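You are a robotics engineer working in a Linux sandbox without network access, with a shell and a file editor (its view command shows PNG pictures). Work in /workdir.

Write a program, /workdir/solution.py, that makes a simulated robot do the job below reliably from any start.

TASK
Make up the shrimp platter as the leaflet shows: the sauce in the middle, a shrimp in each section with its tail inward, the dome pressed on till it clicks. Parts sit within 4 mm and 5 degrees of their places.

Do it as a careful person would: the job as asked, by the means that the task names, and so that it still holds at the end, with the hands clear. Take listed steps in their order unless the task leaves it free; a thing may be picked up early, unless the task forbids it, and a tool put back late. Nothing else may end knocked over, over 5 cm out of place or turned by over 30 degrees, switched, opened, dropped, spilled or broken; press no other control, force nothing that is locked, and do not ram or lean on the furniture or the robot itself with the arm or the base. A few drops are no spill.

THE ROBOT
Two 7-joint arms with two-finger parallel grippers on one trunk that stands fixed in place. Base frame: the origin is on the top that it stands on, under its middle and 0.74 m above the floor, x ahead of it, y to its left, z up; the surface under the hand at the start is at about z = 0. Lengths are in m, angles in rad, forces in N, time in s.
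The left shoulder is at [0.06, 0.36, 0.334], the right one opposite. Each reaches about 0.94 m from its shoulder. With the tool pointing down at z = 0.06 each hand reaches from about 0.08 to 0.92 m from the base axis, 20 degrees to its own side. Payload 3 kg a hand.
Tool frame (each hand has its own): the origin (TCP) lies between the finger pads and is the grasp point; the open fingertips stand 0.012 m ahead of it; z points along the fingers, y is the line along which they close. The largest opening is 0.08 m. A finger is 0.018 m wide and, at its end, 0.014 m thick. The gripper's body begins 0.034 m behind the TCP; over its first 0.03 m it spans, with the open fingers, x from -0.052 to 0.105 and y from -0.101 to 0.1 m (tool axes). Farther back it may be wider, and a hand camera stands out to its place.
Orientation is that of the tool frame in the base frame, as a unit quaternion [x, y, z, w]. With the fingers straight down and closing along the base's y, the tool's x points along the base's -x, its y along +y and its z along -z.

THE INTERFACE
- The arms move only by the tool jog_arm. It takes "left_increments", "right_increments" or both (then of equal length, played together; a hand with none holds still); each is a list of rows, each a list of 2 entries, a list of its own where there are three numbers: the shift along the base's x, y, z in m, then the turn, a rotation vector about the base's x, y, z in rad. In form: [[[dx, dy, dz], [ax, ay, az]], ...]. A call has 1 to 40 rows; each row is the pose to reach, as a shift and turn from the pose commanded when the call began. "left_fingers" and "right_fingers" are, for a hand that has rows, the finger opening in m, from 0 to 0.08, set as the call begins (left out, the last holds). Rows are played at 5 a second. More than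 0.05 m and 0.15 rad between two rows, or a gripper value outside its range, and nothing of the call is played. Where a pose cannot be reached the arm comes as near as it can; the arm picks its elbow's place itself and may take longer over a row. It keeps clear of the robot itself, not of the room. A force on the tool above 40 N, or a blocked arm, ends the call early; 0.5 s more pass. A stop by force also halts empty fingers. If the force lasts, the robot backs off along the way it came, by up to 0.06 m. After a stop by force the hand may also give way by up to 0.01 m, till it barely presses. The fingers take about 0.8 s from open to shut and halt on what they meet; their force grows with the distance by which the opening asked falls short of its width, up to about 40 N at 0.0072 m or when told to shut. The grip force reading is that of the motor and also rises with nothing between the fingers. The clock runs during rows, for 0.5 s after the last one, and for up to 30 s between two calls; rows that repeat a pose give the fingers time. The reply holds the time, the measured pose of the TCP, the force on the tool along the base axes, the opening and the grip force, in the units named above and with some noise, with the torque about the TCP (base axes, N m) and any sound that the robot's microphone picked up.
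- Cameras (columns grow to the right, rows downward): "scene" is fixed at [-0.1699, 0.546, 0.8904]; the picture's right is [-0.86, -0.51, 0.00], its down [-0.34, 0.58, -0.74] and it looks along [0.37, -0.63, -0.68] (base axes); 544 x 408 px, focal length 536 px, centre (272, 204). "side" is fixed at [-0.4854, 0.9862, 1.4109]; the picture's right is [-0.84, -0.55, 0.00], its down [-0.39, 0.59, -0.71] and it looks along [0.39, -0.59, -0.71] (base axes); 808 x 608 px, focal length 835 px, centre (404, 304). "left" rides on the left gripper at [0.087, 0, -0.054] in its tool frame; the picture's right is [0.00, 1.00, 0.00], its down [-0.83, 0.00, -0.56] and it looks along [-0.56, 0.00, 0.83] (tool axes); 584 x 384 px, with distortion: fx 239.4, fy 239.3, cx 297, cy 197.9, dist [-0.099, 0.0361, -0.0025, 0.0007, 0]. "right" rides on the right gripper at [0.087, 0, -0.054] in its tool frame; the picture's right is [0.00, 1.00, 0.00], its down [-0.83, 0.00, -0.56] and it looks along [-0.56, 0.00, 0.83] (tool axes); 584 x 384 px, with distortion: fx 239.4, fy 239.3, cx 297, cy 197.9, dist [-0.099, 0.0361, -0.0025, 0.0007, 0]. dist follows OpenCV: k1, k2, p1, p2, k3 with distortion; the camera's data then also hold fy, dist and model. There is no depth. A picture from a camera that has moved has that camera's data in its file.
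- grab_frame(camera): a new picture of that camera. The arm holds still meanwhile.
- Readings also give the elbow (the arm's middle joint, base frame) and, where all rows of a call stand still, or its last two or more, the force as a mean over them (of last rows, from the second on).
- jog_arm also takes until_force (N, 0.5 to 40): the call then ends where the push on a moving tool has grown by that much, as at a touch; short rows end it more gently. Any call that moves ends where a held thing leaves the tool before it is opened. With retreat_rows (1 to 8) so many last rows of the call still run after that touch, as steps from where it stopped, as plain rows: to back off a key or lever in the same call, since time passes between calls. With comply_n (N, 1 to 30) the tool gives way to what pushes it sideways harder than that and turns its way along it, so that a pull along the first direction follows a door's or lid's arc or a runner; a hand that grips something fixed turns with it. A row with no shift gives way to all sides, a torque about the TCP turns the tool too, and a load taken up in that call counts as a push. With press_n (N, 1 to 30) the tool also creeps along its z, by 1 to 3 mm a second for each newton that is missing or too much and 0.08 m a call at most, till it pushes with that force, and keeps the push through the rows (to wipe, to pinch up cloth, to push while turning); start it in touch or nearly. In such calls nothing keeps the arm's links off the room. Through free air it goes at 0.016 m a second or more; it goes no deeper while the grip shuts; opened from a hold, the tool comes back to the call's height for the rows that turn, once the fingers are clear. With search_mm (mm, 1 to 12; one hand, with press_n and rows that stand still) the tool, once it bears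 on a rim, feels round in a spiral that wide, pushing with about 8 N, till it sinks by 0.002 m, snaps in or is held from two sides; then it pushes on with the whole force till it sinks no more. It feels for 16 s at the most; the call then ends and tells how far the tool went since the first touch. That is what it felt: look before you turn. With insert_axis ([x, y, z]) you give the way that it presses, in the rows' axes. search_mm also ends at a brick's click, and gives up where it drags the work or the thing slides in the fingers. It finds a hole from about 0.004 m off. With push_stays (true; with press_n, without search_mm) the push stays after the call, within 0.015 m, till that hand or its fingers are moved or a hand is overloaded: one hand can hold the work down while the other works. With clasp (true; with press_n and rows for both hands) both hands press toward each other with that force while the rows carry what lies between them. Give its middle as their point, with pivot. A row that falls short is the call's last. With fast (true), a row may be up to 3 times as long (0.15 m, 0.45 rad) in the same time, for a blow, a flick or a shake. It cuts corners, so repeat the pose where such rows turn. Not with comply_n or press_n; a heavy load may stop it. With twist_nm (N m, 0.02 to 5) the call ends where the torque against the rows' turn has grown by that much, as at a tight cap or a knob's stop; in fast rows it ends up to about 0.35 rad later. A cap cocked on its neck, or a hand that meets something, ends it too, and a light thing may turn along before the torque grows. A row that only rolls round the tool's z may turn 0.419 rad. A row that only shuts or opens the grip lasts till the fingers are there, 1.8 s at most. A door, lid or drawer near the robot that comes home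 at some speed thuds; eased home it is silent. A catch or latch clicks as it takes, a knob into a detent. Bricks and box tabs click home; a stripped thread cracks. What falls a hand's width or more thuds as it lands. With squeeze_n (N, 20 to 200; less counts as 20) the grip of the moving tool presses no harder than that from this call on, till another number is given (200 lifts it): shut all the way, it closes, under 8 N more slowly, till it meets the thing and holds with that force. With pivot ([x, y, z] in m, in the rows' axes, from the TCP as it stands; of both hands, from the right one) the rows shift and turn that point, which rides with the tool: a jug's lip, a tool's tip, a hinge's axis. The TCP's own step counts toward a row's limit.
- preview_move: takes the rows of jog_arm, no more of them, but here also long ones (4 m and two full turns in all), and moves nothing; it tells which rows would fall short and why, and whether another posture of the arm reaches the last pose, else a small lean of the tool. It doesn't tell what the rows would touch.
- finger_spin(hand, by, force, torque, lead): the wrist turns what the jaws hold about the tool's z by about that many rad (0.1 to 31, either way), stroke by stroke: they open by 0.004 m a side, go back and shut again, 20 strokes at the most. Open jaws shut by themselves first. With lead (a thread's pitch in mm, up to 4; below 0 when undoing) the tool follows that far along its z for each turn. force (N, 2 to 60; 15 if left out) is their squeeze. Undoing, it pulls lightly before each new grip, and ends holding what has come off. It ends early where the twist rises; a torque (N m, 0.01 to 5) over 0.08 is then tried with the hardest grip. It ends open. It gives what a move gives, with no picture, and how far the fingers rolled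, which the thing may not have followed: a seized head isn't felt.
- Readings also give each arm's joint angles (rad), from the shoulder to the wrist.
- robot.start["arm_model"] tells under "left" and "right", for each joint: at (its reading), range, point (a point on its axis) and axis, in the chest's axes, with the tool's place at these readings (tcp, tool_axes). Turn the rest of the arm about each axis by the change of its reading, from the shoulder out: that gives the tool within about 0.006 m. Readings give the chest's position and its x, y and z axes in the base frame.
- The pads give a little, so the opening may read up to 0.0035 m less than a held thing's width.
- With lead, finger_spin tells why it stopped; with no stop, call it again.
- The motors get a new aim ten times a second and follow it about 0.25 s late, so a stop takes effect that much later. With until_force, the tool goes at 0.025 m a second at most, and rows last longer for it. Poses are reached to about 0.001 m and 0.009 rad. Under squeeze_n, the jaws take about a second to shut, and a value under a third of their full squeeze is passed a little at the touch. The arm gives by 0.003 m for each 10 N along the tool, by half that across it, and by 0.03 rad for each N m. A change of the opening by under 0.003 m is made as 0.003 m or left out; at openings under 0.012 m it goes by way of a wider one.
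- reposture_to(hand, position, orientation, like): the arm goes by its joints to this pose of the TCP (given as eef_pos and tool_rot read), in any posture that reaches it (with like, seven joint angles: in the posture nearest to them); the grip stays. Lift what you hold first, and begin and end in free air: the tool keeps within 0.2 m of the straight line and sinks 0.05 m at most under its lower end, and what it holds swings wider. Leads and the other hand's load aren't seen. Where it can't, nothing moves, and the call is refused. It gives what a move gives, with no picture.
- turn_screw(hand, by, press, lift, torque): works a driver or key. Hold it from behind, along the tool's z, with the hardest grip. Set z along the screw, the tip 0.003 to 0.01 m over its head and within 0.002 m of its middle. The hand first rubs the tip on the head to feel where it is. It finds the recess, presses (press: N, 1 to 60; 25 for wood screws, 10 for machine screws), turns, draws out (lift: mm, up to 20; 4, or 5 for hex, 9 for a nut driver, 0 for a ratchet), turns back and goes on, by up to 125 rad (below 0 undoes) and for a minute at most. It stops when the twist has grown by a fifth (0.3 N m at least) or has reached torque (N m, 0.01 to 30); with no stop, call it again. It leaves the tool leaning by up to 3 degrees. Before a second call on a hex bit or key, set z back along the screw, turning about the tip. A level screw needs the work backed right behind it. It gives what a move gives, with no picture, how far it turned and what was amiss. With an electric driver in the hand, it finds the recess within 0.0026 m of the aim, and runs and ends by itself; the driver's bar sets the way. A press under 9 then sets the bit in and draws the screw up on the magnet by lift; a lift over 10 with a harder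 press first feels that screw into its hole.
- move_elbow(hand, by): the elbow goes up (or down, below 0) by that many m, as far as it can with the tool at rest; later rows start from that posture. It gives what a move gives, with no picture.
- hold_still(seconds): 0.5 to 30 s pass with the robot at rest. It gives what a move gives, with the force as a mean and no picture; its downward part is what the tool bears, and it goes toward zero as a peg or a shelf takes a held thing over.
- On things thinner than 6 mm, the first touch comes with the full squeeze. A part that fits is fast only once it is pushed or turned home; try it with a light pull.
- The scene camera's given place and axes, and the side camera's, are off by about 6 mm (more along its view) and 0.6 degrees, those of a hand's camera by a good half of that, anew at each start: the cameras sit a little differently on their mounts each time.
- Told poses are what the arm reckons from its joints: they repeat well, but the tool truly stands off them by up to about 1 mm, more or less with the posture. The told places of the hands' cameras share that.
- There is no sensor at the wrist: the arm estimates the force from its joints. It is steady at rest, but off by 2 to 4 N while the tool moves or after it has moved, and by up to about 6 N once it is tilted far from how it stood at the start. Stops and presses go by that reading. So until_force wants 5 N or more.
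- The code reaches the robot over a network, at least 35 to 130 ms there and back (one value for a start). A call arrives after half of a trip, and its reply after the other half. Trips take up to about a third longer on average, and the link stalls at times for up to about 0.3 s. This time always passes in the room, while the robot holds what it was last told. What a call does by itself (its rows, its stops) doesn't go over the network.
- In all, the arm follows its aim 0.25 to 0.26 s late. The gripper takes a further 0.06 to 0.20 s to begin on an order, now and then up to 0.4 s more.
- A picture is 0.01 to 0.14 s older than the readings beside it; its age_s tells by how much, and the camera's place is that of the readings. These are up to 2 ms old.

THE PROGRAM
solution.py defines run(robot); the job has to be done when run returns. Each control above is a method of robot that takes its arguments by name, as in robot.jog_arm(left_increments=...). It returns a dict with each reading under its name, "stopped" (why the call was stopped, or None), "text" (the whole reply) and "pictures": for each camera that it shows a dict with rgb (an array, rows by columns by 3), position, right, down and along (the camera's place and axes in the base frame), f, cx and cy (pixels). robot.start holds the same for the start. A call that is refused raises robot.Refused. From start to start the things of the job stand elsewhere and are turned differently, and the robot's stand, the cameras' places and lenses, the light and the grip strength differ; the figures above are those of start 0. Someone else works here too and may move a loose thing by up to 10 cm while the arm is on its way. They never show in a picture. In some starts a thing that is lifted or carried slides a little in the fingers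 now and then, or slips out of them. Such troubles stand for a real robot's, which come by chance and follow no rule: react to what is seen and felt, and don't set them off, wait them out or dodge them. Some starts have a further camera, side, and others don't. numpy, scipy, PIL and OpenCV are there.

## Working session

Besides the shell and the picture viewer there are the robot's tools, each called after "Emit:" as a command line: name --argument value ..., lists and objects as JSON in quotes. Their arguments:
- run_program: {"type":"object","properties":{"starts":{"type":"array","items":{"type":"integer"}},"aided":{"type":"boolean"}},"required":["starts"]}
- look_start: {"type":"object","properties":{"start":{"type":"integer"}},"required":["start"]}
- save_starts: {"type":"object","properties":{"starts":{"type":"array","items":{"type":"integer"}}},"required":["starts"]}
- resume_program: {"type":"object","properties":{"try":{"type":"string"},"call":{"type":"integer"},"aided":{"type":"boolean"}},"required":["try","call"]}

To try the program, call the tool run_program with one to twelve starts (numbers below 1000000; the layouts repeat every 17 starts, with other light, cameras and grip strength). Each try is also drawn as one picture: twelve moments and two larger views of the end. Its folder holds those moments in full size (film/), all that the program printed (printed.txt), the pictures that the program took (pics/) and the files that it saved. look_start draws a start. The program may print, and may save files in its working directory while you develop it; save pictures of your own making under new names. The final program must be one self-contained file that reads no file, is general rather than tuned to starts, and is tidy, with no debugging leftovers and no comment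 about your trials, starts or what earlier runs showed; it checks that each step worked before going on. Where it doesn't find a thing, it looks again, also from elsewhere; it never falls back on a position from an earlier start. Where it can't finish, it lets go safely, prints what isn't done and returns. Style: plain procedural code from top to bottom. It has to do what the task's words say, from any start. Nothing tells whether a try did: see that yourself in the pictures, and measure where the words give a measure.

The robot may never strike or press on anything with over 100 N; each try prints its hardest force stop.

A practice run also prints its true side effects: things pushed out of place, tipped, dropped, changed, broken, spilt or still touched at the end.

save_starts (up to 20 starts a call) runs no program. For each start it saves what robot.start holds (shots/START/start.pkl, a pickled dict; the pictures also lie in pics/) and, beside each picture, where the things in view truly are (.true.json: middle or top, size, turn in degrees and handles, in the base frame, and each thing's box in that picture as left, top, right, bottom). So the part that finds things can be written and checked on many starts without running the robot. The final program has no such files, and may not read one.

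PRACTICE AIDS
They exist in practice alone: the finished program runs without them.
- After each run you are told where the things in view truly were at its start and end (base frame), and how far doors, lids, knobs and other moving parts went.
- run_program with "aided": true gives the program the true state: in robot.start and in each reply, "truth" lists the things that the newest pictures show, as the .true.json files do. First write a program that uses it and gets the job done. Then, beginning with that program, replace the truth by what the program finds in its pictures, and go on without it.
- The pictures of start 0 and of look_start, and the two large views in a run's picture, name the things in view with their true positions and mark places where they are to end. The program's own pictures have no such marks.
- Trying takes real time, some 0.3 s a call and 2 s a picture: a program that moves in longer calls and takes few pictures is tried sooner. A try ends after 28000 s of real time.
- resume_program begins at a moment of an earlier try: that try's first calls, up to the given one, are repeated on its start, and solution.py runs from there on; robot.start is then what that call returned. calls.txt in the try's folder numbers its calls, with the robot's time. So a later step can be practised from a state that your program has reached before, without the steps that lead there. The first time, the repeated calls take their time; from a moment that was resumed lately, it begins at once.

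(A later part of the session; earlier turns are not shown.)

```bash
cd /workdir/dev; wc -l p*.py dbg.py; cat p0_head.py p1_arm.py p2_move.py
```

```text
   22 p0_head.py
  168 p1_arm.py
  149 p2_move.py
  193 p3_see.py
  195 p4_find.py
  182 p5_things.py
  230 p6_grip.py
  278 p7_job.py
   25 plan.py
   50 plat.py
   26 plat2.py
   21 probe.py
  116 dbg.py
 1655 total
"""Makes up the shrimp platter: the sauce cup, then eight shrimps, then the dome.

Everything is found with the hand cameras. Lengths are in m, angles in rad, in the base frame.
"""
from types import SimpleNamespace

import cv2
import numpy as np
from numpy.linalg import norm
from scipy import ndimage
from scipy.optimize import least_squares
from scipy.spatial.distance import cdist
from scipy.spatial.transform import Rotation


ROUNDS = 15  # how often the table is looked over before the job is given up


class Trouble(Exception):
    """A step didn't work; the caller looks again and tries anew."""


# ---------------------------------------------------------------- the arms

SIDE = {'left': 1, 'right': -1}
OTHER = {'left': 'right', 'right': 'left'}
UP = np.array([0.0, 0.0, 1.0])
LIMITS = np.array([[-2.862, 2.862], [-1.728, 1.728], [-2.862, 2.862], [0.55, 3.037],
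                   [-2.862, 2.862], [-0.576, 3.124], [-3.648, 2.077]])
LINKS = np.array([[0, 0, 0], [0, 0, 0], [0.0825, 0, 0.316], [-0.0825, 0, 0.384],
                  [0, 0, 0], [-0.088, 0, 0.107], [0, 0, 0.1]])
PARKED = np.array([[turn, -0.45, 0, 1.6, 0, 2.3, 0] for turn in (-0.8, -1.4, -0.2, -2.0, -2.6, 0.3)])
CAMERA_ON_TOOL = np.array([0.087, 0, -0.054])


def chain(first, last, count):
    return np.linspace(first, last, count).tolist()


# Balls (x, y, z, radius) that stand for the seven links, each in the frame that link_frames gives.
LINK_BALLS = [
    chain([0, -0.075, 0, 0.056], [0, 0.075, 0, 0.056], 3),
    chain([0, 0, 0.1, 0.058], [0, 0, 0.25, 0.056], 3),
    chain([0, -0.06, 0, 0.053], [0, 0.06, 0, 0.053], 3),
    chain([0, 0, -0.3, 0.056], [0, 0, -0.21, 0.055], 2),
    chain([0, 0.055, -0.15, 0.04], [0, 0.08, 0, 0.047], 4) + [[0, 0, 0, 0.05]],
    chain([0, 0, -0.15, 0.046], [0, 0, -0.035, 0.046], 4),
    chain([0, -0.072, -0.066, 0.034], [0, 0.072, -0.066, 0.034], 5)
    + [[0.082, 0, -0.06, 0.026], [0.045, 0, -0.08, 0.025], [-0.032, 0, -0.056, 0.019]]
    + [ball for s in (-1, 1) for ball in ([0, 0.06 * s, -0.12, 0.025], [0, 0.036 * s, 0, 0.011])]]
BALLS = np.concatenate(LINK_BALLS)
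LINK_OF_BALL = np.repeat(np.arange(7), [len(balls) for balls in LINK_BALLS])
IS_FINGER = (LINK_OF_BALL == 6) & (BALLS[:, 2] == 0)
# The same for what doesn't move: the mast with its bracket, and the columns under the shoulders.
STAND_BALLS = np.array(
    [[0, 0, 0.02, 0.05]] + chain([0.035, 0, 0.095, 0.026], [-0.07, 0, 0.095, 0.026], 4)
    + chain([-0.005, 0, 0.14, 0.028], [-0.17, 0, 0.9, 0.028], 16)
    + [ball for y in (-0.36, 0.36) for ball in chain([0.06, y, 0.16, 0.062], [0.06, y, 0.28, 0.06], 4)])


def about(axis, angle):
    """Rotation matrices about a base axis, one for each angle."""
    angle = np.asarray(angle, float)
    i, j = {'x': (1, 2), 'y': (2, 0), 'z': (0, 1)}[axis]
    matrix = np.zeros(angle.shape + (3, 3)) + np.eye(3)
    matrix[..., i, i] = matrix[..., j, j] = np.cos(angle)
    matrix[..., j, i], matrix[..., i, j] = np.sin(angle), -np.sin(angle)
    return matrix


def wrap(angle, period=2 * np.pi):
    return (angle + period / 2) % period - period / 2


def pointing_down(yaw, pitch=0.0, roll=0.0):
    """The tool's axes with the fingers down; a pitch above 0 swings them away from the camera."""
    return about('z', yaw) @ about('y', np.pi - pitch) @ about('x', roll)


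def shoulder(hand):
    return np.array([0.06, 0.36 * SIDE[hand], 0.334])


def link_frames(hand, q):
    """Place and axes after each joint, for one posture or many; the last is the tool's."""
    p, R, frames = shoulder(hand), np.eye(3), []
    for k, axis in enumerate('zyzyzyz'):
        R = R @ about(axis, q[..., k] * (-SIDE[hand] if axis == 'z' else 1))
        p = p + R @ LINKS[k]
        frames.append((p, R))
    return frames


def postures(hand, p, R):
    """The joint angles that put the tool at this pose, sampled along the last joint."""
    last = np.arange(*LIMITS[6], 0.02)
    q7, branch = np.tile(last, 4), np.repeat(np.arange(4), len(last))
    flange = R @ about('z', SIDE[hand] * q7)
    reach = p - flange @ (LINKS[5] + LINKS[6]) - shoulder(hand)
    upper, fore = norm(LINKS[2:4], axis=1)
    with np.errstate(invalid='ignore', divide='ignore'):
        q4 = np.arccos(((reach ** 2).sum(1) - upper ** 2 - fore ** 2) / (2 * upper * fore)) + 0.467
        at_elbow = about('y', -q4) @ LINKS[2] + LINKS[3]
        at_wrist = np.einsum('nij,ni->nj', flange, reach)
        q5 = np.arcsin(-at_wrist[:, 1] / at_elbow[:, 0])
        q5 = np.where(branch % 2, np.sign(q5) * np.pi - q5, q5)
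        q6 = np.arctan2(at_elbow[:, 0] * np.cos(q5), at_elbow[:, 2]) - np.arctan2(at_wrist[:, 0], at_wrist[:, 2])
        q6 = wrap(q6 - 2) + 2
        arm = flange @ about('y', -q6) @ about('z', -q5) @ about('y', -q4)
        s = np.where(branch // 2, -1, 1)
        q = np.c_[np.arctan2(s * arm[:, 1, 2], s * arm[:, 0, 2]), s * np.arccos(arm[:, 2, 2]),
                  np.arctan2(s * arm[:, 2, 1], -s * arm[:, 2, 0]), q4, q5, q6, q7]
    q[:, 0:5:2] *= -SIDE[hand]
    return q[((q > LIMITS[:, 0]) & (q < LIMITS[:, 1])).all(1)]


def ball_places(hand, q):
    """Where an arm's balls are, for one posture or many; the left arm is the mirror image of the right."""
    local = BALLS[:, :3] * [1, -SIDE[hand], 1]
    return np.concatenate([p[..., None, :] + local[LINK_OF_BALL == k] @ np.swapaxes(R, -1, -2)
                           for k, (p, R) in enumerate(link_frames(hand, q))], -2)


def gap_to(P, balls):
    """How far the outer links of an arm stay from some balls; P holds the arm's own (postures, balls, 3)."""
    outer = LINK_OF_BALL >= 2
    gaps = (cdist(P[:, outer].reshape(-1, 3), balls[:, :3]) - balls[:, 3]).min(1)
    return (gaps.reshape(len(P), -1) - BALLS[outer, 3]).min(1)


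def arm_balls(hand, q=None):
    """An arm with the room that the other leaves round it; with no posture it is a column: it can be turned aside."""
    if q is None:
        return np.array(chain([*shoulder(hand), 0.1], [*shoulder(hand)[:2], 0.7, 0.11], 5))
    return np.c_[ball_places(hand, q), BALLS[:, 3] + 0.03]


def robot_gap(hand, P, other_q=None):
    """How far an arm stays from the stand, the other arm, the arms' feet and itself."""
    radius, outer = BALLS[:, 3], LINK_OF_BALL >= 2
    gap = gap_to(P, np.r_[STAND_BALLS, arm_balls(OTHER[hand], other_q)])
    beside = np.hypot(P[:, outer, 0] - 0.06, abs(P[:, outer, 1]) - 0.36) - 0.1
    feet = np.where(P[:, outer, 2] > 0.145, np.hypot(np.maximum(beside, 0), P[:, outer, 2] - 0.145), beside)
    gap = np.minimum(gap, (feet - radius[outer]).min(1))
    for a, b in ((LINK_OF_BALL >= 4, LINK_OF_BALL <= 1), (LINK_OF_BALL == 6, LINK_OF_BALL == 3)):
        gap = np.minimum(gap, (norm(P[:, a, None] - P[:, None, b], axis=3) - radius[a, None] - radius[b]).min((1, 2)))
    return gap


def room_gap(job, P):
    """How far points stay from the leaning leaflet and from the wall behind it."""
    local = (P - job.leaflet.foot) @ about('z', job.leaflet.yaw)
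    face = -0.866 * local[..., 0] + 0.5 * local[..., 2]
    beside = np.maximum(abs(local[..., 1]) - job.leaflet.half_width, local[..., 2] - 0.27)
    return np.minimum(np.maximum(face, beside), job.leaflet.foot[0] + 0.16 - P[..., 0])


def strain(job, hand, Q):
    """The cost of postures: it grows near a joint's end and near anything the arm could meet."""
    P = ball_places(hand, Q)
    robot = robot_gap(hand, P)
    room = (np.minimum(room_gap(job, P), P[..., 2] + IS_FINGER) - BALLS[:, 3]).min(1)
    slack = np.minimum(Q - LIMITS[:, 0], LIMITS[:, 1] - Q).min(1)
    cost = 1.0 * abs(Q[:, 4]) + 0.15 * abs(Q[:, 2]) + 0.1 * abs(Q[:, 0]) + 1.0 * (Q[:, 1] > 1.3)
    for gap, comfortable in ((robot, 0.04), (room, 0.03), (slack, 0.2)):
        cost += 4 * np.clip(1 - gap / comfortable, 0, None) ** 2
    return np.where((robot > -0.002) & (room > 0.004) & (slack > 0.03), cost, np.inf)


def easiest_posture(job, hand, p, R, near=None):
    """The cost and the joint angles of the easiest posture for a pose; the cost is inf if there is none."""
    Q = postures(hand, p, R)
    if near is not None:
        Q = Q[abs(Q - near).max(1) < 0.8]
    if not len(Q):
        return np.inf, None
    Q = Q[::max(1, len(Q) // 40)]
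    cost = strain(job, hand, Q) + (0 if near is None else 2 * norm(Q - near, axis=1))
    return cost.min(), Q[cost.argmin()] if cost.min() < np.inf else None


def approach_posture(job, hand, p, R, back):
    """The same for a pose that is come to in a straight line; the posture is that of the line's start."""
    cost, q = easiest_posture(job, hand, p, R)
    if cost < np.inf:
        more, q = easiest_posture(job, hand, p + back, R, q)
        cost += 0.3 * more
    return cost, q


# ---------------------------------------------------------------- moving

def command(job, control, **arguments):
    job.now = getattr(job.robot, control)(**arguments)
    return job.now


def joints(job, hand):
    return np.array(job.now[hand + '_joint angles'])


def tool_pose(job, hand):
    return np.array(job.now[hand + '_eef_pos']), Rotation.from_quat(job.now[hand + '_tool_rot']).as_matrix()


def rows_to(job, hand, p, R, step):
    here, axes = tool_pose(job, hand)
    shift, turn = p - here, Rotation.from_matrix(R @ axes.T).as_rotvec()
    count = int(np.clip(np.ceil(max(norm(shift) / step, norm(turn) / 0.1)), 1, 40))
    return {hand + '_increments': [[(shift * k / count).tolist(), (turn * k / count).tolist()]
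                                   for k in range(1, count + 1)]}


def still_rows(hand, count):
    return {hand + '_increments': [[[0, 0, 0], [0, 0, 0]]] * count}


def slide(job, hand, p, R, step=0.02, opening=None, **options):
    """Moves the tool in a straight line and returns by how much it fell short."""
    if opening is not None:
        options[hand + '_fingers'] = float(opening)
    command(job, 'jog_arm', **rows_to(job, hand, p, R, step), **options)
    return norm(tool_pose(job, hand)[0] - p)


def feel_down(job, hand, p, R):
    """Goes the last of the way slowly and eases off at a touch; returns by how much it fell short."""
    short = slide(job, hand, p, R, step=0.0015, until_force=5)
    if job.now['stopped']:
        command(job, 'jog_arm', **{hand + '_increments': [[[0, 0, 0.0005], [0, 0, 0]]]})
    return short


def in_reach(job, hand, p, R):
    return 'fall short' not in job.robot.preview_move(**rows_to(job, hand, p, R, 0.01))['text']


def set_fingers(job, hand, opening):
    """Opens or shuts the fingers with the arm at rest, and returns the gap that they come to."""
    for _ in range(2):
        if not command(job, 'jog_arm', **still_rows(hand, 2), **{hand + '_fingers': float(opening)})['stopped']:
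            break
    return job.now[hand + '_finger_gap']


def way_gaps(job, hand, Q):
    """For postures along a way: the gaps to the robot, and to the room with what stands on the table."""
    P = ball_places(hand, Q)
    gap = np.minimum(room_gap(job, P), P[..., 2] - 0.045)
    if job.dome is not None:
        gap = np.minimum(gap, np.maximum(norm(P[..., :2] - job.dome.pose[:2], axis=2) - 0.13, P[..., 2] - 0.1))
    return robot_gap(hand, P, joints(job, OTHER[hand])), (gap - BALLS[:, 3] - 0.01 * IS_FINGER).min(1)


def way_is_free(job, hand, a, b):
    """Whether the joints can turn evenly from a to b; near the ends the arm may be as tight as it is there."""
    Q = np.linspace(a, b, int(abs(b - a).max() / 0.04) + 3)
    gone, to_go = norm(Q - a, axis=1), norm(Q - b, axis=1)
    for gap in way_gaps(job, hand, Q):
        least = np.minimum(np.minimum(gap[0] + 0.02 * gone, gap[-1] + 0.02 * to_go) - 0.004, 0.02)
        if (gap < least).any():
            return False
    return True


def find_way(job, hand, goal):
    """The postures to pass through, ending with the goal."""
    start = joints(job, hand)
    if way_is_free(job, hand, start, goal):
        return [goal]
    for spread in (0.1, 0.2, 0.3, 0.45, 0.6, 0.9):
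        vias = start + (goal - start) * job.random.random((150, 1)) + spread * job.random.standard_normal((150, 7))
        vias = np.clip(vias, LIMITS[:, 0] + 0.1, LIMITS[:, 1] - 0.1)
        vias = vias[np.minimum(*way_gaps(job, hand, vias)) > 0.03]
        for via in vias[np.argsort(norm(vias - start, axis=1) + norm(vias - goal, axis=1))]:
            if way_is_free(job, hand, start, via) and way_is_free(job, hand, via, goal):
                return [via, goal]
    raise Trouble('no free way for the arm')


def turn_joints(job, hand, q):
    """Turns the joints evenly to q, in legs short enough to keep to that way; tight bits go in straight lines."""
    start = joints(job, hand)
    p, R = link_frames(hand, q)[-1]
    if abs(q - start)[:6].max() < 1.3:
        try:
            command(job, 'reposture_to', hand=hand, position=p.tolist(),
                    orientation=Rotation.from_matrix(R).as_quat().tolist(), like=q.tolist())
        except job.robot.Refused:
            pass
        else:
            if job.now['stopped']:
                raise Trouble(job.now['stopped'])
            return
    here, axes = tool_pose(job, hand)
    if norm(p - here) < 0.08 and Rotation.from_matrix(R @ axes.T).magnitude() < 0.4 and abs(q - start).max() < 1:
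        if slide(job, hand, p, R) > 0.02:
            raise Trouble('the arm is blocked')
    else:
        turn_joints(job, hand, (start + q) / 2)
        turn_joints(job, hand, q)


def swing(job, hand, goal):
    for q in find_way(job, hand, goal):
        turn_joints(job, hand, q)


def make_room(job, hand, way):
    """Parks the other arm where it leaves the most room for these postures."""
    other = OTHER[hand]
    P = ball_places(hand, np.array([joints(job, hand), *way]))
    gaps = np.array([gap_to(P, arm_balls(other, parked)) for parked in PARKED])
    room = np.minimum(gaps[:, 0], 0.02) + np.minimum(gaps[:, 1:].min(1), 0.07)
    there = abs(PARKED - joints(job, other)).max(1) < 0.2
    best = np.argmax(room + 0.004 * there - 0.0001 * np.arange(len(PARKED)))
    if not there[best]:
        swing(job, other, PARKED[best])


def travel(job, hand, q):
    make_room(job, hand, [q])
    swing(job, hand, q)


def go_to(job, hand, p, R, q, opening=None):
    """Brings the tool to a pose in free air; q is a posture at or near that pose."""
    if abs(q - joints(job, hand)).max() > 0.3:
        travel(job, hand, q)
    if slide(job, hand, p, R, opening=opening) > 0.008 or job.now['stopped']:
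        raise Trouble(job.now['stopped'] or 'the arm falls short')


def draw_back(job, hand, by):
    """Moves the tool back along its fingers."""
    p, R = tool_pose(job, hand)
    slide(job, hand, p - by * R[:, 2], R, step=0.012)
```

```bash
cd /workdir/dev; cat p5_things.py p6_grip.py
```

```text
# ---------------------------------------------------------------- the things and their places

def grips(use, holds, pitches, follows=(0.26,), tilt=0, flips=(0, np.pi)):
    """Ways to take a thing. A hold is the point between the pads (mm, in the thing's axes), the direction in which
    they close (degrees), the opening to come with and the width there (mm), and its cost."""
    return [SimpleNamespace(use=use, point=np.array([x, y, z]) / 1000, opening=opening / 1000, width=width / 1000,
                            axes=about('z', np.radians(direction - 90)) @ about('x', tilt) @ pointing_down(flip),
                            pitch=np.radians(pitch), follow=follow, clearance=-0.001 if tilt else 0.002,
                            cost=cost + abs(pitch) / 12)
            for x, y, z, direction, opening, width, cost in holds
            for flip in flips for pitch in pitches for follow in follows]


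def shrimp_grips(use, side):
    """With one finger in its hollow a shrimp is held exactly, and there is room to let go in a section.

    To take it off the platter the hand tilts, so that the outer finger gets over the rib.
    The other holds only fetch it from where its hollow can't be got at.
    """
    holds = np.array([(-3.5, 7, 7, 95, 30, 20, 0), (-3.5, 7, 7, 95, 27, 20, 1.5), (17, -17, 7, 0, 31, 21, 5),
                      (2, -6, 7, 150, 70, 53, 5), (4, -4, 7, 135, 68, 51, 5.5), (1, -7, 7, 165, 70, 53, 5.5),
                      (0, -6, 7, 180, 70, 55, 6), (1, 4, 7, 180, 70, 51, 7)]) * [1, side, 1, side, 1, 1, 1]
    return (grips(use, holds[:1], (0, -8, 8), (0.26, 0.12, 0)) + grips(use, holds[1:2], [0], [0.3], tilt=0.1)
            + grips('fetch', holds[2:], (0, -12, 12, -24, 24, -36), (0.26, 0)))


def columns_of(shape):
    return np.c_[shape.rings.mean(1)[:, :2], shape.rings[..., 2].max(1), np.full(len(shape.rings), 0.01)]


# For each kind: how it is spotted and fitted, the lean up to which it counts as level, the height at which it is
# carried, by how much the fingers are asked to squeeze it, the least slide in the fingers that a picture tells for
# sure, its upright columns (x, y, top, radius), and its grips.
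A_SHRIMP = SimpleNamespace(
    name='shrimp', spot=spot_shrimps, shapes=[SHRIMP], free=FREE, level=0.08, radius=0.034, middle=0.008,
    carried=0.052, squeeze=0.0035, slid=0.005, columns=columns_of(SHRIMP), grips=shrimp_grips('place', 1))
AN_UPTURNED_SHRIMP = SimpleNamespace(**{**vars(A_SHRIMP), **dict(
    shapes=[UPTURNED], level=0, columns=columns_of(UPTURNED),
    grips=shrimp_grips('fetch', -1) + grips('turn', [(17, 17, 7, 0, 31, 21, -2)], (25, 20), flips=[0]))})
A_CUP = SimpleNamespace(
    name='sauce cup', spot=spot_cup, shapes=[CUP_LID], free=ROUND, level=0.06, radius=0.04, middle=0.018,
    carried=0.036, squeeze=0.004, slid=0, columns=np.array([[0, 0, 0.038, 0.03]]),
    grips=grips('place', [(0, 0, 21.5, turn, 76, 55, 0) for turn in range(0, 180, 20)], (0, -15, 15, -30)))
A_DOME = SimpleNamespace(
    name='dome', spot=spot_dome, shapes=[DOME_RIM, DOME_KNOB], free=ROUND, level=0.02, radius=0.135, middle=0.042,
    carried=0.055, squeeze=0.008, slid=0, columns=np.array([[0, 0, 0.066, 0.132], [0, 0, 0.086, 0.018]]),
    grips=grips('place', [(0, 0, 71, turn, 56, 28, 0) for turn in range(0, 180, 30)], (0, -8, -16, 8)))


def things(job):
    return [job.cup, job.dome] + job.shrimps


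def middle(thing):
    return placed(thing.pose, thing.kind.middle * UP)


def sections(job):
    """The poses in which the shrimps are to lie: head outward, tail inward."""
    return [level_pose(job.platter[:3] + about('z', yaw) @ [0.0865, 0.002, 0], 0.007, yaw)
            for yaw in job.platter[3] + np.arange(8) * np.pi / 4]


def off_centre(job, thing):
    return norm(middle(thing)[:2] - job.platter[:2])


def cup_is_in(job):
    return off_centre(job, job.cup) < 0.0028 and lean_of(job.cup.pose) < 0.06 and job.cup.pose[2] < 0.011


def shrimp_is_in(job, shrimp):
    return shrimp.kind is A_SHRIMP and lean_of(shrimp.pose) < 0.07 and any(
        norm(middle(shrimp)[:2] - place[:2]) < 0.0025 and abs(wrap(shrimp.pose[3] - place[3])) < 0.055
        for place in sections(job))


def free_sections(job, shrimp):
    return [place for place in sections(job)
            if all(norm(other.pose[:2] - place[:2]) > 0.045 for other in job.shrimps if other is not shrimp)]


def ground(job, xy, without):
    """The height of what lies at these places, leaving out one thing."""
    local = xy - job.platter[:2]
    radius = norm(local, axis=-1)
    rib = abs(wrap(np.arctan2(local[..., 1], local[..., 0]) - job.platter[3] - np.pi / 8, np.pi / 4)) * radius < 0.003
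    height = np.select([radius < 0.027, radius < 0.034, radius < 0.115, radius < 0.122, radius < 0.136],
                       [0.007, 0.02, 0.007 + 0.006 * rib, 0.024, 0.014], 0.008 * on_board(job.board, xy, 0.002))
    for thing in things(job):
        if thing is not without:
            for top, width in zip(placed(thing.pose, thing.kind.columns[:, :3]), thing.kind.columns[:, 3]):
                height = np.maximum(height, top[2] * (norm(xy - top[:2], axis=-1) < width))
    return height


def fit_thing(job, pictures, thing, guess):
    """Fits a thing's outline from a guess: share, kind and pose. One that lies level is set on what is under it."""
    kind = guess.kind
    pose, share = fit(pictures, kind.shapes, guess.pose, kind.free, (12, 8, 5, 3, 2))
    under = ground(job, placed(pose, kind.columns[:, :3])[:, :2], thing)
    rest = under[abs(under - pose[2]).argmin()]
    if lean_of(pose) < kind.level and abs(rest - pose[2]) < 0.004:
        pose, share = fit(pictures, kind.shapes, level_pose(pose, rest, pose[3]), [k for k in kind.free if k in FLAT], (4, 2))
    return share * (-0.008 < pose[2] < under.max() + 0.015 + 0.03 * (kind is A_DOME) and lean_of(pose) < 1), kind, pose


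def locate(job, pictures, thing):
    """Finds a thing anew in close pictures, where it was or near by."""
    found = [fit_thing(job, pictures, thing, thing)]
    if found[0][0] < 0.78:
        cells = grid(thing.pose[:2], [0.11 + thing.kind.radius] * 2, TABLE_CELL)
        others = [other for other in job.shrimps + [job.cup] if other is not thing and thing.kind.name == 'shrimp']
        found += [fit_thing(job, pictures, thing, guess) for guess in thing.kind.spot(job, pictures, cells)
                  if all(norm((guess.pose - other.pose)[:2]) > 0.022 for other in others)]
    share, kind, pose = max(found, key=lambda entry: entry[0])
    if share < 0.63:
        raise Trouble(f'the {kind.name} is not where it was seen')
    thing.kind, thing.pose = kind, pose


def locate_platter(job, pictures):
    """Checks that the platter still stands where it did; views from several sides refine its place."""
    pose, share = fit(pictures, [PLATTER], job.platter, ACROSS, (5, 3, 2))
    if share < 0.45 or norm(pose[:2] - job.platter[:2]) > 0.006:
        raise Trouble('the platter is not where it was seen')
    if len(pictures) > 1:
        job.platter = pose


def look_at_platter(job, hand):
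    toward = np.arctan2(*(job.platter[:3] - shoulder(hand))[1::-1])
    pictures = []
    for turn, pitch, height in ((-1.4, -0.35, 0.25), (0, -0.45, 0.21), (1.4, -0.35, 0.25)):
        camera = job.platter[:3] + about('z', toward + turn) @ [-0.015 - 0.12 * height, 0, height]
        pictures += look_from(job, hand, camera, toward + turn, pitch)
    return pictures


def check_platter(job, pictures):
    """Measures the platter and all that lies on it."""
    if not pictures:
        raise Trouble('no view of the platter can be had')
    locate_platter(job, pictures)
    job.platter[3] = section_angle(pictures, job.platter)
    for thing in things(job):
        if off_centre(job, thing) < 0.13:
            locate(job, pictures, thing)


def look_over_table(job):
    """Finds the leaflet and the dome in wide views, which it returns; each time it looks from other places."""
    pictures = []
    for hand, side in SIDE.items():
        for x, y, z, yaw, pitch in ((0.38, 0.1, 0.45, 0, -0.35), (0.36, 0.44, 0.45, 0, -0.35), (0.2, 0.15, 0.4, -0.5, -0.6)):
            change = job.random.uniform(-1, 1, 4) * [0.03, 0.05, 0.02, 0.3] * (job.looks > 0)
            pictures += look_from(job, hand, [x, y * side, z] + change[:3], yaw * side + change[3], pitch)
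    job.looks += 1
    job.leaflet = find_leaflet(job, pictures) or job.leaflet
    domes = spot_dome(job, pictures, TABLE)
    if not domes:
        raise Trouble('the dome is not seen')
    job.dome = domes[0]
    return pictures


def find_the_rest(job, pictures):
    """Finds the platter, the board, the cup and the shrimps."""
    job.platter = spot_platter(job, pictures)
    job.board = find_board(job, pictures) or job.board
    cups = spot_cup(job, pictures, TABLE)
    if not (cups and job.board):
        raise Trouble('the sauce cup or the cutting board is not seen')
    job.cup = cups[0]
    close = look_at_platter(job, 'right') + look_at_platter(job, 'left')
    job.platter = calibrate(job, pictures + close, job.platter)
    job.shrimps = [shrimp for shrimp in spot_shrimps(job, pictures, TABLE, max(0.55, 0.8 - 0.04 * job.looks))
                   if norm((shrimp.pose - job.cup.pose)[:2]) > 0.03][:8]
    job.clutter = find_clutter(job, pictures)
    check_platter(job, close)


# ---------------------------------------------------------------- taking and setting down

def cluttered(job, xy):
    return pixels(job.clutter.astype(np.float32), ((xy - TABLE[0, 0]) / TABLE_CELL)[None, :, ::-1])[0] > 0.5


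def hand_points(grip):
    """Points on the underside of the hand, in its axes: first those of the fingertips, then the others."""
    tips = [[x, s * y, 0.012] for s in (-1, 1) for x in np.linspace(-0.009, 0.009, 5)
            for y in np.linspace(grip.width / 2, grip.opening / 2 + 0.014, 7)]
    flanks = [[x, s * (grip.opening / 2 + out), z] for s in (-1, 1) for x in (-0.01, 0.01)
              for out, z in ((0.018, 0), (0.026, -0.012))]
    body = [[x, y, -0.034] for x in (-0.02, 0.02) for y in np.linspace(-0.1, 0.1, 11)]
    body += [[x, y, -0.037] for x in (-0.05, 0.06, 0.08, 0.1) for y in (-0.02, 0, 0.02)]
    return np.array(tips), np.array(flanks + body)


def tool_for(pose, grip):
    """The tool's pose for a grip on a thing at this pose; it follows the thing's lean, sideways only so far."""
    axes = axes_of(pose) @ grip.axes
    roll = np.arctan(axes[2, 1] / axes[2, 2])
    axes = axes @ about('x', np.clip(roll, -grip.follow, grip.follow) - roll) @ about('y', -grip.pitch)
    return placed(pose, grip.point) - 0.0085 * axes[:, 2], axes


def rise_for(job, thing, points, clearance):
    """By how much points must be raised to clear all but one thing."""
    return max(0, (ground(job, points[:, :2], thing) + clearance - points[:, 2]).max())


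def grip_place(job, thing, grip):
    """The tool's pose for a grip, raised off what lies under it, and what the grip costs there."""
    p, R = tool_for(thing.pose, grip)
    tips, body = (p + points @ R.T for points in hand_points(grip))
    rise = rise_for(job, thing, tips, grip.clearance)
    if rise > 0.008 or rise_for(job, thing, body, 0.003) > rise:
        return p, R, np.inf
    low = np.r_[tips, body][np.r_[tips, body][:, 2] < 0.038]
    askew = abs((R.T @ axes_of(thing.pose) @ grip.axes)[1, 2])
    cost = grip.cost + 600 * rise + 20 * (rise > 0.004) + 400 * askew * grip.width
    return p + rise * UP, R, cost + 4 * cluttered(job, np.r_[low[:, :2], [p[:2]]]).any()


def doubt(tried, hand, p, R):
    """A cost for a grip that is like those which were tried before."""
    return sum(1 + 2 * (hand == hand0 and np.trace(R0.T @ R) > 2.99)
               for hand0, p0, R0 in tried if norm(p - p0) < 0.012 and abs(R[:, 1] @ R0[:, 1]) > 0.98)


def choose_grip(job, thing, onward, tried):
    """The easiest hand, grip and posture to take a thing with; onward tells what it costs to go on from there."""
    options = sorted(((*grip_place(job, thing, grip), grip) for grip in thing.kind.grips), key=lambda option: option[2])
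    least, best = np.inf, None
    for p, R, cost, grip in options:
        if cost >= least:
            break
        for hand in SIDE:
            effort, q = approach_posture(job, hand, p, R, -0.07 * R[:, 2])
            total = cost + effort + doubt(tried, hand, p, R)
            if total < least:
                total += 0.1 * abs(q - joints(job, hand)).max() + onward(hand, grip, q)
                if total < least:
                    least, best = total, (hand, grip, q)
    if best is None:
        job.tried = tried + [(None, *options[0][:2])]
        raise Trouble(f'no hand can get at the {thing.kind.name}')
    return best


def shift_of(kind, pose, earlier):
    return norm(placed(pose, kind.columns[:, :3]) - placed(earlier, kind.columns[:, :3]), axis=1).max()


def come_over(job, thing, onward):
    """Brings a hand over a thing, till two looks in a row agree on how it lies."""
    tried, pictures, changed = job.tried, [], True
    for _ in range(8):
        if changed:
            hand, grip, q = choose_grip(job, thing, onward, tried)
        p, R, cost = grip_place(job, thing, grip)
        job.tried = tried + [(hand, p, R)]
        go_to(job, hand, p - (0.07 if changed else 0.045) * R[:, 2], R, q if changed else joints(job, hand), grip.opening)
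        kind, earlier, close = thing.kind, thing.pose, not changed
        pictures.append(take_picture(job, hand))
        locate(job, pictures[-1:], thing)
        if thing.kind is not kind or norm((thing.pose - earlier)[:2]) > 0.006:
            pictures = pictures[-1:]
        elif len(pictures) > 1 and lean_of(thing.pose) + lean_of(earlier) > 0:
            locate(job, pictures[-4:], thing)
        changed = (thing.kind is not kind or shift_of(kind, thing.pose, earlier) > 0.009 or norm((thing.pose - earlier)[4:]) > 0.1
                   or grip_place(job, thing, grip)[2] > cost + 2)
        if close and not changed and len(pictures) > 1:
            return hand, grip
    raise Trouble(f'the {thing.kind.name} does not lie still')


def pinch(job, hand, grip, squeeze):
    """Shuts the fingers by a little more than the thing lets them; returns the opening asked, or None if it's not there."""
    for narrower in (0, 0.0031, 0.0062)[:1 if grip.use == 'place' else 3]:
        asked = grip.width - squeeze - narrower
        if set_fingers(job, hand, asked) - asked > 0.45 * squeeze:
            return asked
    return None


def take(job, thing, onward):
    """Grips a thing where it lies."""
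    for _ in range(4):
        hand, grip = come_over(job, thing, onward)
        p, R, _ = grip_place(job, thing, grip)
        if not in_reach(job, hand, p, R):
            continue
        slide(job, hand, p - 0.018 * R[:, 2], R, step=0.005, until_force=8)
        if not job.now['stopped'] and feel_down(job, hand, p, R) < 0.003:
            asked = pinch(job, hand, grip, thing.kind.squeeze)
            if asked:
                job.held = SimpleNamespace(thing=thing, hand=hand, grip=grip, asked=asked, taken=(p, R),
                                           gap=job.now[hand + '_finger_gap'], inside=(tool_pose(job, hand), thing.pose))
                return job.held
            set_fingers(job, hand, grip.opening)
        draw_back(job, hand, 0.05)
    raise Trouble(f'the {thing.kind.name} could not be gripped')


def follow_hold(job, picture=None):
    """Checks the hold and sets the held thing's pose from the tool's, and from a picture: it may have slid."""
    held, kind = job.held, job.held.thing.kind
    if job.now[held.hand + '_finger_gap'] - held.asked < 0.3 * (held.gap - held.asked):
        job.held = None
        raise Trouble(f'the {kind.name} has slipped out of the fingers')
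    (p0, R0), pose = held.inside
    p, R = tool_pose(job, held.hand)
    axes = R @ R0.T @ axes_of(pose)
    lean = np.cross(UP, axes[:, 2]) / np.sinc(np.arccos(min(axes[2, 2], 1)) / np.pi)
    level = Rotation.from_rotvec(-lean).as_matrix() @ axes
    pose = np.r_[p + R @ R0.T @ (pose[:3] - p0), np.arctan2(level[1, 0], level[0, 0]), lean[:2]]
    if picture is not None:
        seen, share = fit([picture], kind.shapes[:1], pose, kind.free, (16, 10, 6, 3, 2))
        if share > 0.6 and shift_of(kind, seen, pose) >= kind.slid:
            pose = seen
    held.thing.pose, held.inside = pose, ((p, R), pose)


def lift(job):
    (p, R), thing = job.held.taken, job.held.thing
    back = 0.2 * UP - 0.8 * R[:, 2]
    slide(job, job.held.hand, p + back / back[2] * max(0.02, thing.kind.carried - thing.pose[2]), R, step=0.008)
    follow_hold(job)


def level_way(job, hand, q, goal, axes, radius):
    """The cost and the postures of a low, even way to a pose of the tool, for a load of this radius."""
    p, R = link_frames(hand, q)[-1]
    turn = axes @ R.T
    yaw = np.arctan2(turn[1, 0] - turn[0, 1], turn[0, 0] + turn[1, 1])
    rest = Rotation.from_matrix(R.T @ about('z', -yaw) @ axes).as_rotvec()
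    best = (np.inf, None)
    for bend in (0, 0.15, -0.15, 0.3, -0.3):
        for turn in (yaw, yaw - 2 * np.pi * np.sign(yaw)):
            parts = np.linspace(0, 1, int(max(norm(goal - p) / 0.06, abs(turn) / 0.4, norm(rest) / 0.2)) + 2)[1:, None]
            points = p + parts * (goal - p) + bend * np.sin(np.pi * parts) * np.cross(UP, goal - p)
            way = [q]
            for (part,), point in zip(parts, points):
                between = about('z', turn * part) @ R @ Rotation.from_rotvec(rest * part).as_matrix()
                way.append(easiest_posture(job, hand, point, between, way[-1])[1])
                if way[-1] is None:
                    break
            else:
                feet = np.hypot(points[:, 0] - 0.06, abs(points[:, 1]) - 0.36) - 0.1
                gap = np.minimum(feet, room_gap(job, points * [1, 1, 0] + 0.04 * UP)).min() - radius
                cost = strain(job, hand, np.array(way[1:])).mean() + 0.1 * abs(turn) + 200 * max(0.015 - gap, 0)
                if cost < best[0]:
                    best = cost, way[1:]
        if best[0] < 1:
            break
    return best


def carry(job, p, R, q):
    """Carries the held thing low and gently; if there is no such way, the arm swings to the posture q."""
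    held = job.held
    way = level_way(job, held.hand, joints(job, held.hand), p, R, held.thing.kind.radius)[1]
    if way:
        make_room(job, held.hand, way)
        for q in way:
            turn_joints(job, held.hand, q)
            follow_hold(job)
    elif q is None:
        raise Trouble(f'there is no way to carry the {held.thing.kind.name}')
    go_to(job, held.hand, p, R, joints(job, held.hand) if way else q)
    follow_hold(job)


def carry_over(job, place, q):
    held = job.held
    carry(job, *tool_for(level_pose(place, held.thing.kind.carried, place[3]), held.grip), q)


def look_at_load(job):
    """Over the platter: sees how the held thing and the platter lie to each other."""
    picture = take_picture(job, job.held.hand)
    follow_hold(job, picture)
    locate_platter(job, [picture])


def tool_to_place(job, place):
    """The tool's pose that brings the held thing to a place, or as low over it as the fingertips allow."""
    held = job.held
    p, R = tool_pose(job, held.hand)
    turn = axes_of(place) @ axes_of(held.thing.pose).T
    p, R = place[:3] + turn @ (p - held.thing.pose[:3]), turn @ R
    return p + rise_for(job, held.thing, p + hand_points(held.grip)[0] @ R.T, 0.001) * UP, R


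def lower(job, p, R):
    """Lowers the held thing till it is at the pose or touches close over it."""
    hand = job.held.hand
    slide(job, hand, p + 0.015 * UP, R, step=0.006, until_force=8)
    for _ in range(2):
        follow_hold(job)
        if feel_down(job, hand, p, R) < 0.008:
            return follow_hold(job)
    raise Trouble(f'something is in the way of the {job.held.thing.kind.name}')


def release(job, opening):
    hand = job.held.hand
    set_fingers(job, hand, opening)
    job.held = None
    draw_back(job, hand, 0.06)
```

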